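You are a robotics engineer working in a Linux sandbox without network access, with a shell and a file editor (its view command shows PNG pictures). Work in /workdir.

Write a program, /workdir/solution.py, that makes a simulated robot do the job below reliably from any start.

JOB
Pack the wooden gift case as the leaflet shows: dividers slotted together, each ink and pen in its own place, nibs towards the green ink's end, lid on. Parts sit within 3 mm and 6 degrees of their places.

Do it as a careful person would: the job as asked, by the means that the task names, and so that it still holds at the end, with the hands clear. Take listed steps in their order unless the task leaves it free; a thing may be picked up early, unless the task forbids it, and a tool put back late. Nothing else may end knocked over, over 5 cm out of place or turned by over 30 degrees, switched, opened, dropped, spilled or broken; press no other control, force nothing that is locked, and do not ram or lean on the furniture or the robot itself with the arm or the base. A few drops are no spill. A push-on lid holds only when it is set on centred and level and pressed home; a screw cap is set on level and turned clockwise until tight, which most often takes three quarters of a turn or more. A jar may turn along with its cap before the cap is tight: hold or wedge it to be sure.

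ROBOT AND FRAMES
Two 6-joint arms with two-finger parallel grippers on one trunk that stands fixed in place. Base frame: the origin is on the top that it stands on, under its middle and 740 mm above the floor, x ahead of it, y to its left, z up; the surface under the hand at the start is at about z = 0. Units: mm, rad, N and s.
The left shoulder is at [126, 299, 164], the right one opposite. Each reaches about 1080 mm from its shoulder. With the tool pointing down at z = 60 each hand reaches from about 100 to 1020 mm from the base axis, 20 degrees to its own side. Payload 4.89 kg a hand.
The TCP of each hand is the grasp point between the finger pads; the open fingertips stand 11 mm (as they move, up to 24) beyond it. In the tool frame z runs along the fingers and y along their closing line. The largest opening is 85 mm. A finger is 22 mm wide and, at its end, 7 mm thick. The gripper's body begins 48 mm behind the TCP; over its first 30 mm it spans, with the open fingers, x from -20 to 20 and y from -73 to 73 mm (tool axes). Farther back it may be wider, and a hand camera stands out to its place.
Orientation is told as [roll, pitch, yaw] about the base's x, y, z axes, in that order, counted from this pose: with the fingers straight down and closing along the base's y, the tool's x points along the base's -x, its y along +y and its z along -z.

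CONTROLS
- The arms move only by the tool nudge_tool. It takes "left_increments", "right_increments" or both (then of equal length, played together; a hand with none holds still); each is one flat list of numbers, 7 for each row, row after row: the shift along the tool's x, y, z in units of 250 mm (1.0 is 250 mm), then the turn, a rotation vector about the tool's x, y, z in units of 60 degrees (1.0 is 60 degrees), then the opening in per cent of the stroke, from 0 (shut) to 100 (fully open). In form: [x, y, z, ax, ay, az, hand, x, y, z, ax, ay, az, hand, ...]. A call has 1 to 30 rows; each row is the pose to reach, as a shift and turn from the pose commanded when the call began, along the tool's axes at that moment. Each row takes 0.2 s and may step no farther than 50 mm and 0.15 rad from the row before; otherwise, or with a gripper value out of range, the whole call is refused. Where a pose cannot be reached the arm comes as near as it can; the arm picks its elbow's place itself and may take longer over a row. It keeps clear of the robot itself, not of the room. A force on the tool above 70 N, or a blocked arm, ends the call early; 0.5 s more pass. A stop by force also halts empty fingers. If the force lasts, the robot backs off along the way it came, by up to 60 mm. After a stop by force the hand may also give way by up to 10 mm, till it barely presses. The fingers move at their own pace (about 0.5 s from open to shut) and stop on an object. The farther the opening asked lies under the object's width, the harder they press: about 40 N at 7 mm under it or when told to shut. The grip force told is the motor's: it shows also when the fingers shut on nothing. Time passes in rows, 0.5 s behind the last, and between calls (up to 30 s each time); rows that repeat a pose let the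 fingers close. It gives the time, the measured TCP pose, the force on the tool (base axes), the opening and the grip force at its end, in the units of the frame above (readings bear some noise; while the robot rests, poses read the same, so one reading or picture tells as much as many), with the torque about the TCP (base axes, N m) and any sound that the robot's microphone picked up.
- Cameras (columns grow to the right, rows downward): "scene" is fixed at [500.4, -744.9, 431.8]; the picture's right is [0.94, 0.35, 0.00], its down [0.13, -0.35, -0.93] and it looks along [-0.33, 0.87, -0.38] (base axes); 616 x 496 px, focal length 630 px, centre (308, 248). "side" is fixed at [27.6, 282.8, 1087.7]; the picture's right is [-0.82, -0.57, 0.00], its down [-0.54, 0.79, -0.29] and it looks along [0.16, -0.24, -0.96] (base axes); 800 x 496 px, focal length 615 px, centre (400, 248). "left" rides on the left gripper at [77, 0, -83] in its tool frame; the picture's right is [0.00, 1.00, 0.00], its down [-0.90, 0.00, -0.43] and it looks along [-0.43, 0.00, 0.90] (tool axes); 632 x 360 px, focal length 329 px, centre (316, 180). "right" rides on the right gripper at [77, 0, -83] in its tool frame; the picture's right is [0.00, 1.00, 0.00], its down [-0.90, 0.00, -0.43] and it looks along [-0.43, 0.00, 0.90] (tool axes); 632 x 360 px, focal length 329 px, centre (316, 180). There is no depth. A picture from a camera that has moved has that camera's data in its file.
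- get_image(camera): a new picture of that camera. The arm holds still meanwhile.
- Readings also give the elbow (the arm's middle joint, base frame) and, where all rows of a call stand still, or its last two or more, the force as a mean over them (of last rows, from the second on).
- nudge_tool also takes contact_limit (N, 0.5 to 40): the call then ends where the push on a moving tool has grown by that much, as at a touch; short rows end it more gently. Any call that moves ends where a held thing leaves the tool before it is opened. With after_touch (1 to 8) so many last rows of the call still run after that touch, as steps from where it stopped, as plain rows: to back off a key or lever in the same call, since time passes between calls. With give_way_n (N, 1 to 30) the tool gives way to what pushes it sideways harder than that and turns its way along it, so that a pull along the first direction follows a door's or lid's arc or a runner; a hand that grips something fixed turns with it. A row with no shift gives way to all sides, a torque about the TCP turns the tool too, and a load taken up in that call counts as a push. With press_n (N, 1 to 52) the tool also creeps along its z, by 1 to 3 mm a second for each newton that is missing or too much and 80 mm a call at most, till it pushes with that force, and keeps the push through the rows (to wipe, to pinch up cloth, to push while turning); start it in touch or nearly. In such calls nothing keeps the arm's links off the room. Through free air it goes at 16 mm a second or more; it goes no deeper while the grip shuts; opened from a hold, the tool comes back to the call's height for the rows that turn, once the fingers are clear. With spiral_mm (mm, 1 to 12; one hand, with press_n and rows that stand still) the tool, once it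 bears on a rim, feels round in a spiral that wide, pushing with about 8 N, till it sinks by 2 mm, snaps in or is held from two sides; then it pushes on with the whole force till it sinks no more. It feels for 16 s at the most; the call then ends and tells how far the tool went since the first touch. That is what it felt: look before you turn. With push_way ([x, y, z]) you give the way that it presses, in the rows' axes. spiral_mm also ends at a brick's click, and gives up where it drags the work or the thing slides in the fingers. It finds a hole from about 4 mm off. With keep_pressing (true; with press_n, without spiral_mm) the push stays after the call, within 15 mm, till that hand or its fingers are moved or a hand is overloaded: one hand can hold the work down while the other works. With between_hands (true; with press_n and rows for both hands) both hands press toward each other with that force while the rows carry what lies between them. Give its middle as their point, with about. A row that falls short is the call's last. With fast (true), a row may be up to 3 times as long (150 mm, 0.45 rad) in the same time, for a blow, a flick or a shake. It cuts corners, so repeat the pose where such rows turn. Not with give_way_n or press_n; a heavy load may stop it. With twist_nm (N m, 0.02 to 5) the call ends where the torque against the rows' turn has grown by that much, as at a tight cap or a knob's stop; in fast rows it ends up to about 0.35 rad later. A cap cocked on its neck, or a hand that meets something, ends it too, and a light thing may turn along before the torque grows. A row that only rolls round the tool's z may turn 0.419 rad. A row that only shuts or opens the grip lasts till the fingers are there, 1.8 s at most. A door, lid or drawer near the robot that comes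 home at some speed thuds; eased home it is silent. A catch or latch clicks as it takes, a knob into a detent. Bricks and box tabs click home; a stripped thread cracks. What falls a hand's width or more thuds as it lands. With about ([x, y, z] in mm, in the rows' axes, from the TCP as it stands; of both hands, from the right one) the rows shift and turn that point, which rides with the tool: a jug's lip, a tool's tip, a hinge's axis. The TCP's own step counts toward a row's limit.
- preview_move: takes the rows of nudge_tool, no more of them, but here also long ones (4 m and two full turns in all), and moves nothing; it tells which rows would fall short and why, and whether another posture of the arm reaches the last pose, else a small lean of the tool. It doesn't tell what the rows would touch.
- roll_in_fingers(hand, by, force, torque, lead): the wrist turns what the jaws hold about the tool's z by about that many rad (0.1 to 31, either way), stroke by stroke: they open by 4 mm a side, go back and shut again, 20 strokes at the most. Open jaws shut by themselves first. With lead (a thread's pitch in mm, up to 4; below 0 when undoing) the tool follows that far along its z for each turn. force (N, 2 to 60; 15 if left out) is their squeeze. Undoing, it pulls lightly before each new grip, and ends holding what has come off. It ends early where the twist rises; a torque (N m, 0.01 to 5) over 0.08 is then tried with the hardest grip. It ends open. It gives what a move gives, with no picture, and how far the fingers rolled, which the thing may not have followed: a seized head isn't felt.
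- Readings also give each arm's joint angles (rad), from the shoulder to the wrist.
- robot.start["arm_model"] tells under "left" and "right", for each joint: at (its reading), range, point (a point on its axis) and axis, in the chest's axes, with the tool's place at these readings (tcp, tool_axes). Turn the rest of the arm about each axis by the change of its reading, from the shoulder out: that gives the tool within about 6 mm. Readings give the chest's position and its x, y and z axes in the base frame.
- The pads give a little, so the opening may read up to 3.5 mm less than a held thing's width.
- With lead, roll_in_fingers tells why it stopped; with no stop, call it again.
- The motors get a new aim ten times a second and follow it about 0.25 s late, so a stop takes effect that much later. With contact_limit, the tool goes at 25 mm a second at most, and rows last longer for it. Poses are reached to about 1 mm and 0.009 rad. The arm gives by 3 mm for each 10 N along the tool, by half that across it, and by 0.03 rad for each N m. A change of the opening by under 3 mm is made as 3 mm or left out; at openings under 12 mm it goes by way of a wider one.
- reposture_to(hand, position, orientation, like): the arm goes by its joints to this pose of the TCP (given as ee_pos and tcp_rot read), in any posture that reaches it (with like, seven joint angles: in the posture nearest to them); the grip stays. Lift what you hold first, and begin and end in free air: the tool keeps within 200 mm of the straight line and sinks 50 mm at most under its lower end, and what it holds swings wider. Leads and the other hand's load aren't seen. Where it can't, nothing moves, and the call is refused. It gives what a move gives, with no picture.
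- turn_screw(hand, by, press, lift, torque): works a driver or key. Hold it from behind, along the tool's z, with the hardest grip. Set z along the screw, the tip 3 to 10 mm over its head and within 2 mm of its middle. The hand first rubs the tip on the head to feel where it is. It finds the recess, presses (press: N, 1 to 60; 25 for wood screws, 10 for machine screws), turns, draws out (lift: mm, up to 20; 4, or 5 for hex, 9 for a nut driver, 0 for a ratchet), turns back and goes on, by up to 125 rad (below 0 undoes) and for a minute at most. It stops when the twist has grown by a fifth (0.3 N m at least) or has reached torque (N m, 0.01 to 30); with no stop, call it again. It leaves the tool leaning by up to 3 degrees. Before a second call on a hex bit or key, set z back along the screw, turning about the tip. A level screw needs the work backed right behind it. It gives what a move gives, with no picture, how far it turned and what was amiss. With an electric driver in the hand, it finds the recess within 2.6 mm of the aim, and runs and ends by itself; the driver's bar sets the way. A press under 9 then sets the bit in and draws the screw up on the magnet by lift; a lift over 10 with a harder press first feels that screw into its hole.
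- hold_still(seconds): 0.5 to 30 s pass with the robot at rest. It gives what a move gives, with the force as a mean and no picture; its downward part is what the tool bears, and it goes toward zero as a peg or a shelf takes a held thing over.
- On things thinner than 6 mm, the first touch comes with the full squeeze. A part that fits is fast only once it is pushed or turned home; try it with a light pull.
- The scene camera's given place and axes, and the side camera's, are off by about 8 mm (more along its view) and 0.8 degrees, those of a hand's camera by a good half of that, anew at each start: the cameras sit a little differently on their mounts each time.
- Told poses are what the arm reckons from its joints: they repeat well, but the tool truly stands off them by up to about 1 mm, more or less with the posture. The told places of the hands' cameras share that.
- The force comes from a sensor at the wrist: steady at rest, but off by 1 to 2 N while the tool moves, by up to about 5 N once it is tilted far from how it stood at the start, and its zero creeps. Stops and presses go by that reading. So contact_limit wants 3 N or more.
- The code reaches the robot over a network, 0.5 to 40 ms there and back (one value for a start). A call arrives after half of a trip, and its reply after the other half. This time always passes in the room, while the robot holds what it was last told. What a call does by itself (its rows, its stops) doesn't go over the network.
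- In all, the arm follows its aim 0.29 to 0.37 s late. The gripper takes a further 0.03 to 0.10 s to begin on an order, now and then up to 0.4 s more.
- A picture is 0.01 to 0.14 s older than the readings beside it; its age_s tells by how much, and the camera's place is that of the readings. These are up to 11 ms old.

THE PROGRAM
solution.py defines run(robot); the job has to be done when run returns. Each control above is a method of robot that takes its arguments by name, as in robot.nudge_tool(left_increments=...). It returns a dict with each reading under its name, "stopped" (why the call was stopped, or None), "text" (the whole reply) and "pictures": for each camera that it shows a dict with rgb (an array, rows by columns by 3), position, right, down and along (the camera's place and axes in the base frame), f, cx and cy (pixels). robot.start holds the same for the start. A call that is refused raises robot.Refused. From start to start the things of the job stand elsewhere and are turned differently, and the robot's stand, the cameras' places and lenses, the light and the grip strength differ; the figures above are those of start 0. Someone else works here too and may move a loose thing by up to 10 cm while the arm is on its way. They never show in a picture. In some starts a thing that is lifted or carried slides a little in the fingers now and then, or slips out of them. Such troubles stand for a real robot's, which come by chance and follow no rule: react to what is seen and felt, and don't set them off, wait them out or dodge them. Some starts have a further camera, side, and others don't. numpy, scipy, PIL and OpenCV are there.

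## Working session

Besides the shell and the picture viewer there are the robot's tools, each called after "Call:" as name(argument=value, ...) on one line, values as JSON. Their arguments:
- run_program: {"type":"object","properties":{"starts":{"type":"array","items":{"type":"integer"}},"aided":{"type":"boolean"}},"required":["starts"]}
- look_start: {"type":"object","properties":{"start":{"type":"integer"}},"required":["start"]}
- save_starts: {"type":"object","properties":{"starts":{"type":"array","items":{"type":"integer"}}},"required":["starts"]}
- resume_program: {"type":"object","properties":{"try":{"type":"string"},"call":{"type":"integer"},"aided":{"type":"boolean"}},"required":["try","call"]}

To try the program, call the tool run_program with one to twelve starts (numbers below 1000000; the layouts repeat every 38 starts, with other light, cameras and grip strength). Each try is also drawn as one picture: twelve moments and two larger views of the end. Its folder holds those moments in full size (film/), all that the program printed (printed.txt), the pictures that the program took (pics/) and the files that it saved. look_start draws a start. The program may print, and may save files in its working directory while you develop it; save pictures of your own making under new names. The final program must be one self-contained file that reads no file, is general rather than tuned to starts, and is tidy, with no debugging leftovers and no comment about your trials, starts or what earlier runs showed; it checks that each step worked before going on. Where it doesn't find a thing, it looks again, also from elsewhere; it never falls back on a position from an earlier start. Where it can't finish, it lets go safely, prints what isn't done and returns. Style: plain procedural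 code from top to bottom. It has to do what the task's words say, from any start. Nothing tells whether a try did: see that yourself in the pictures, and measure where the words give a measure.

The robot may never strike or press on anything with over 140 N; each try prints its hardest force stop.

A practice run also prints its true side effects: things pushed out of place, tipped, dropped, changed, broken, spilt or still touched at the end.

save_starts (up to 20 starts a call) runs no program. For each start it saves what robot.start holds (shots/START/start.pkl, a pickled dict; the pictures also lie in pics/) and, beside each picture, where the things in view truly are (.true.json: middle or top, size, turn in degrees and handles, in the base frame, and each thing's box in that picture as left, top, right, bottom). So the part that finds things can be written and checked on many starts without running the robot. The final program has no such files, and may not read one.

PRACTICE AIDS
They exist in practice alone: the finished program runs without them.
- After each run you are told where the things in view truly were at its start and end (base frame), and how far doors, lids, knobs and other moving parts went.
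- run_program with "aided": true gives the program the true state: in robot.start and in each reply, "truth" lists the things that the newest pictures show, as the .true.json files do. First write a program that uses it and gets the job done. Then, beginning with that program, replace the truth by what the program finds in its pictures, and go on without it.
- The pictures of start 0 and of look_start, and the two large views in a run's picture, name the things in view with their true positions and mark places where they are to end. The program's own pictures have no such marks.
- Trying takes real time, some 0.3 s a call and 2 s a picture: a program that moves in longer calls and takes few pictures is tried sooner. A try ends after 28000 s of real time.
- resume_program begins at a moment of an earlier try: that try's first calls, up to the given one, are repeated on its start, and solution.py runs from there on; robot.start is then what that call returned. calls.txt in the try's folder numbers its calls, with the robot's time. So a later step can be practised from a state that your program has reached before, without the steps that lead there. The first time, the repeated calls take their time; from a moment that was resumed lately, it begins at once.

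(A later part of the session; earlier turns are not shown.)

View /workdir/view/v2.png

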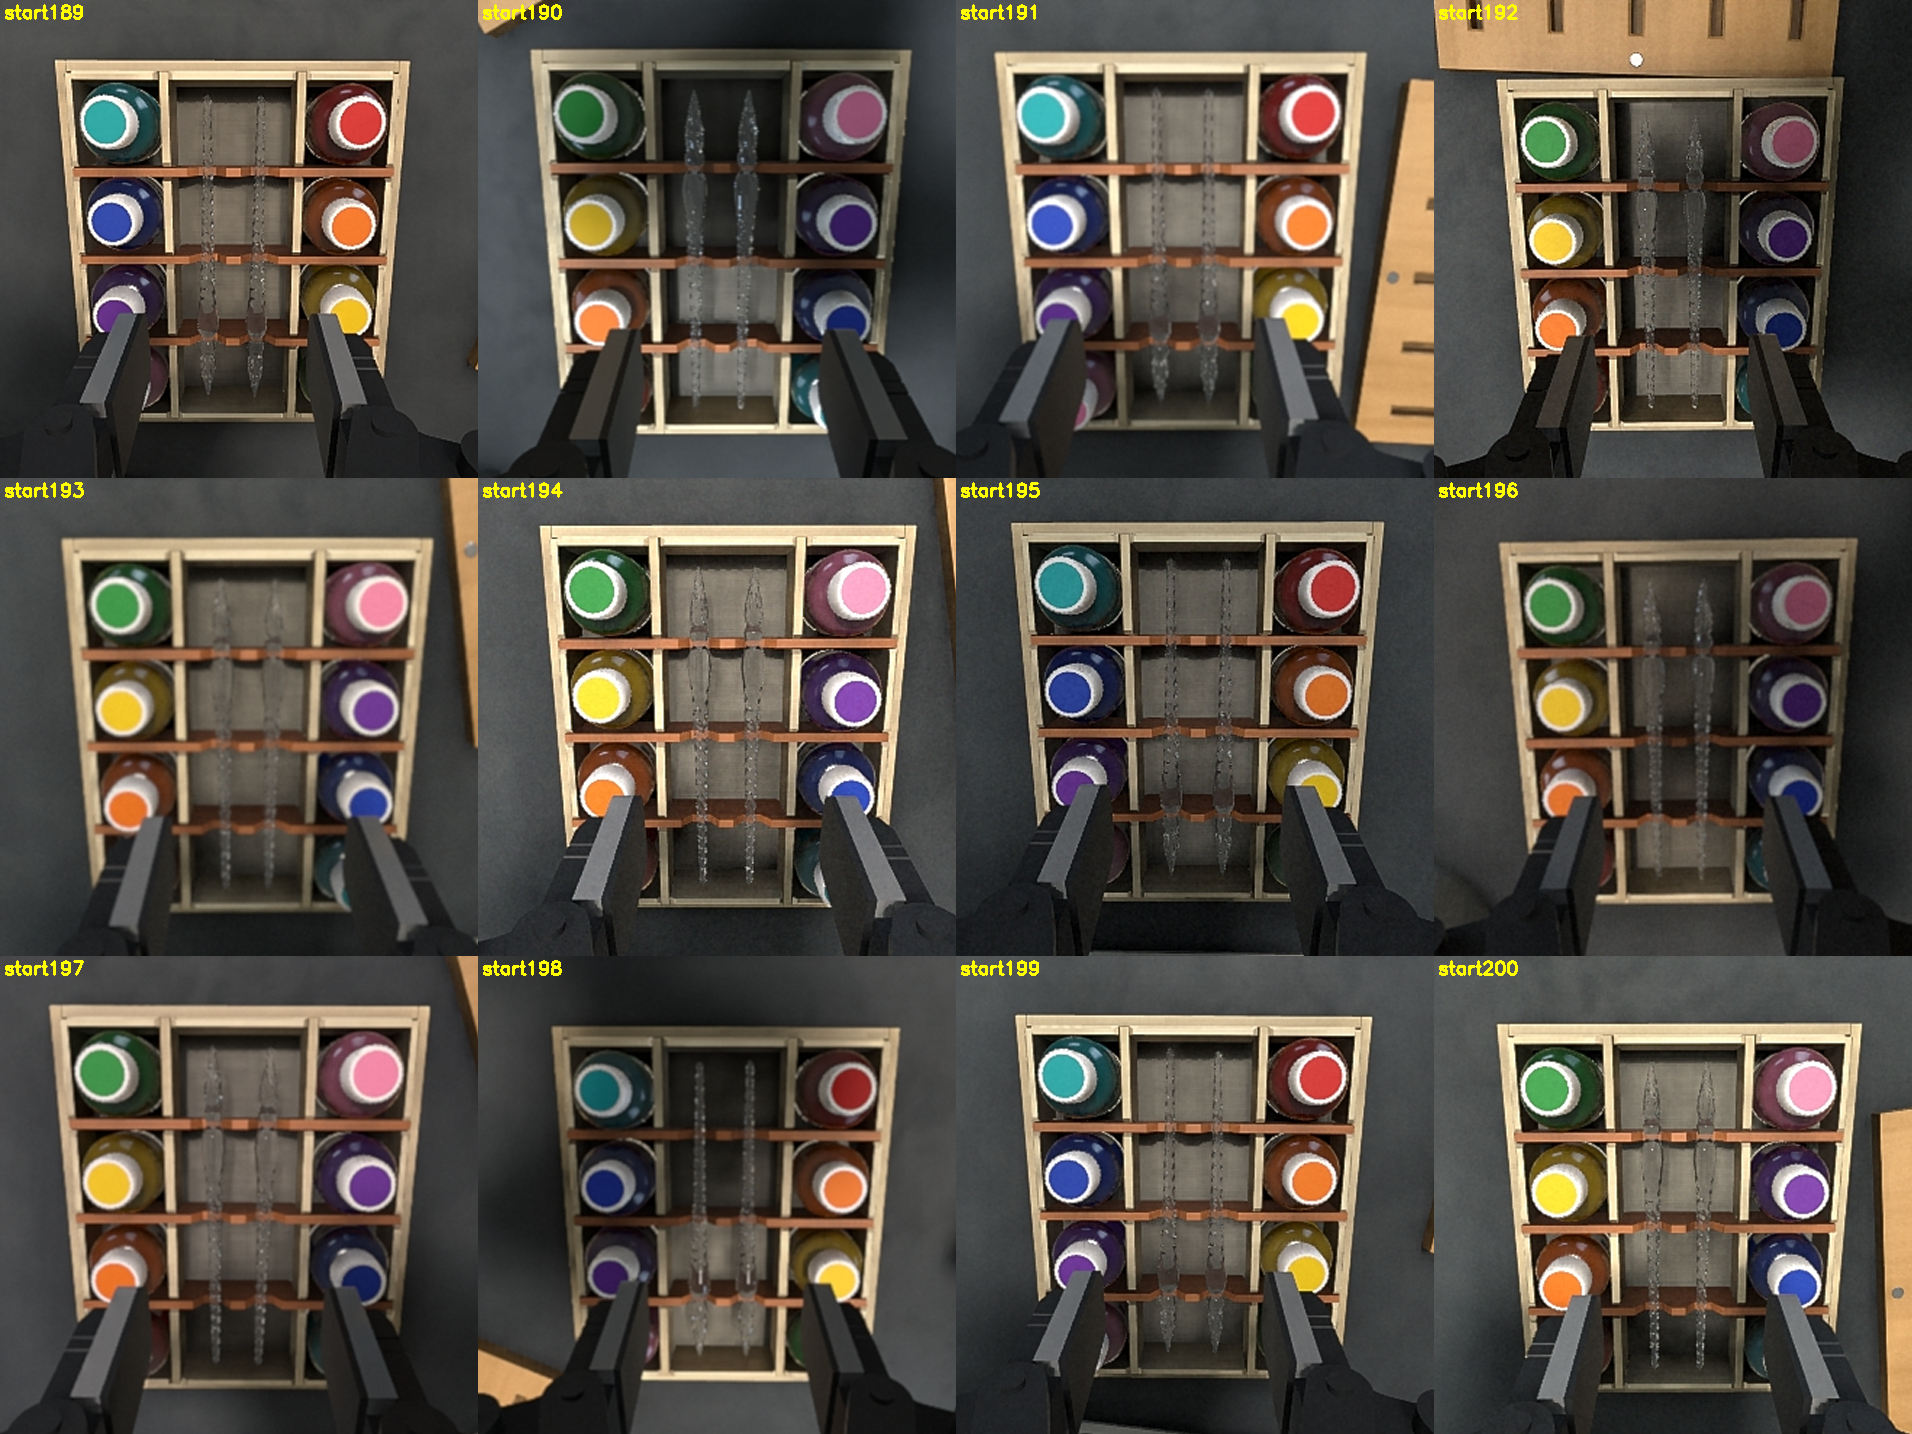

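View /workdir/view/v5.png

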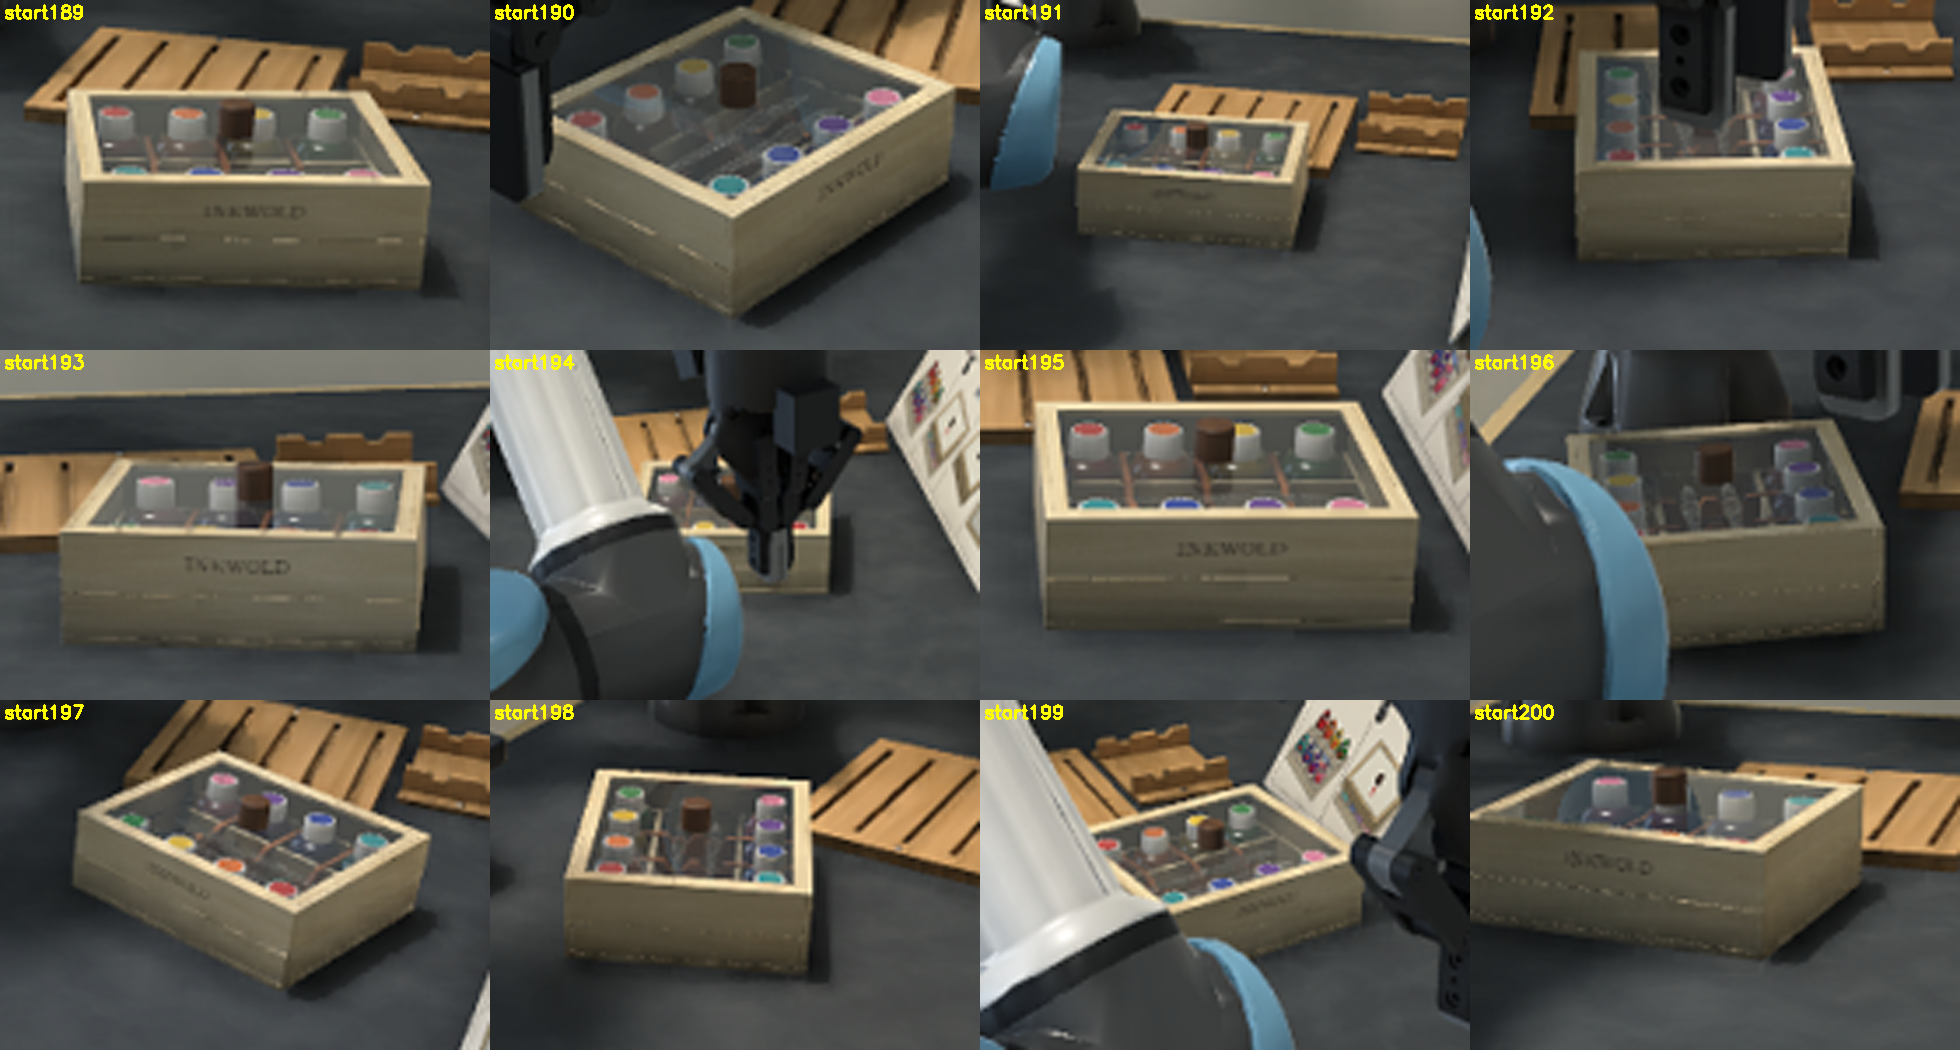

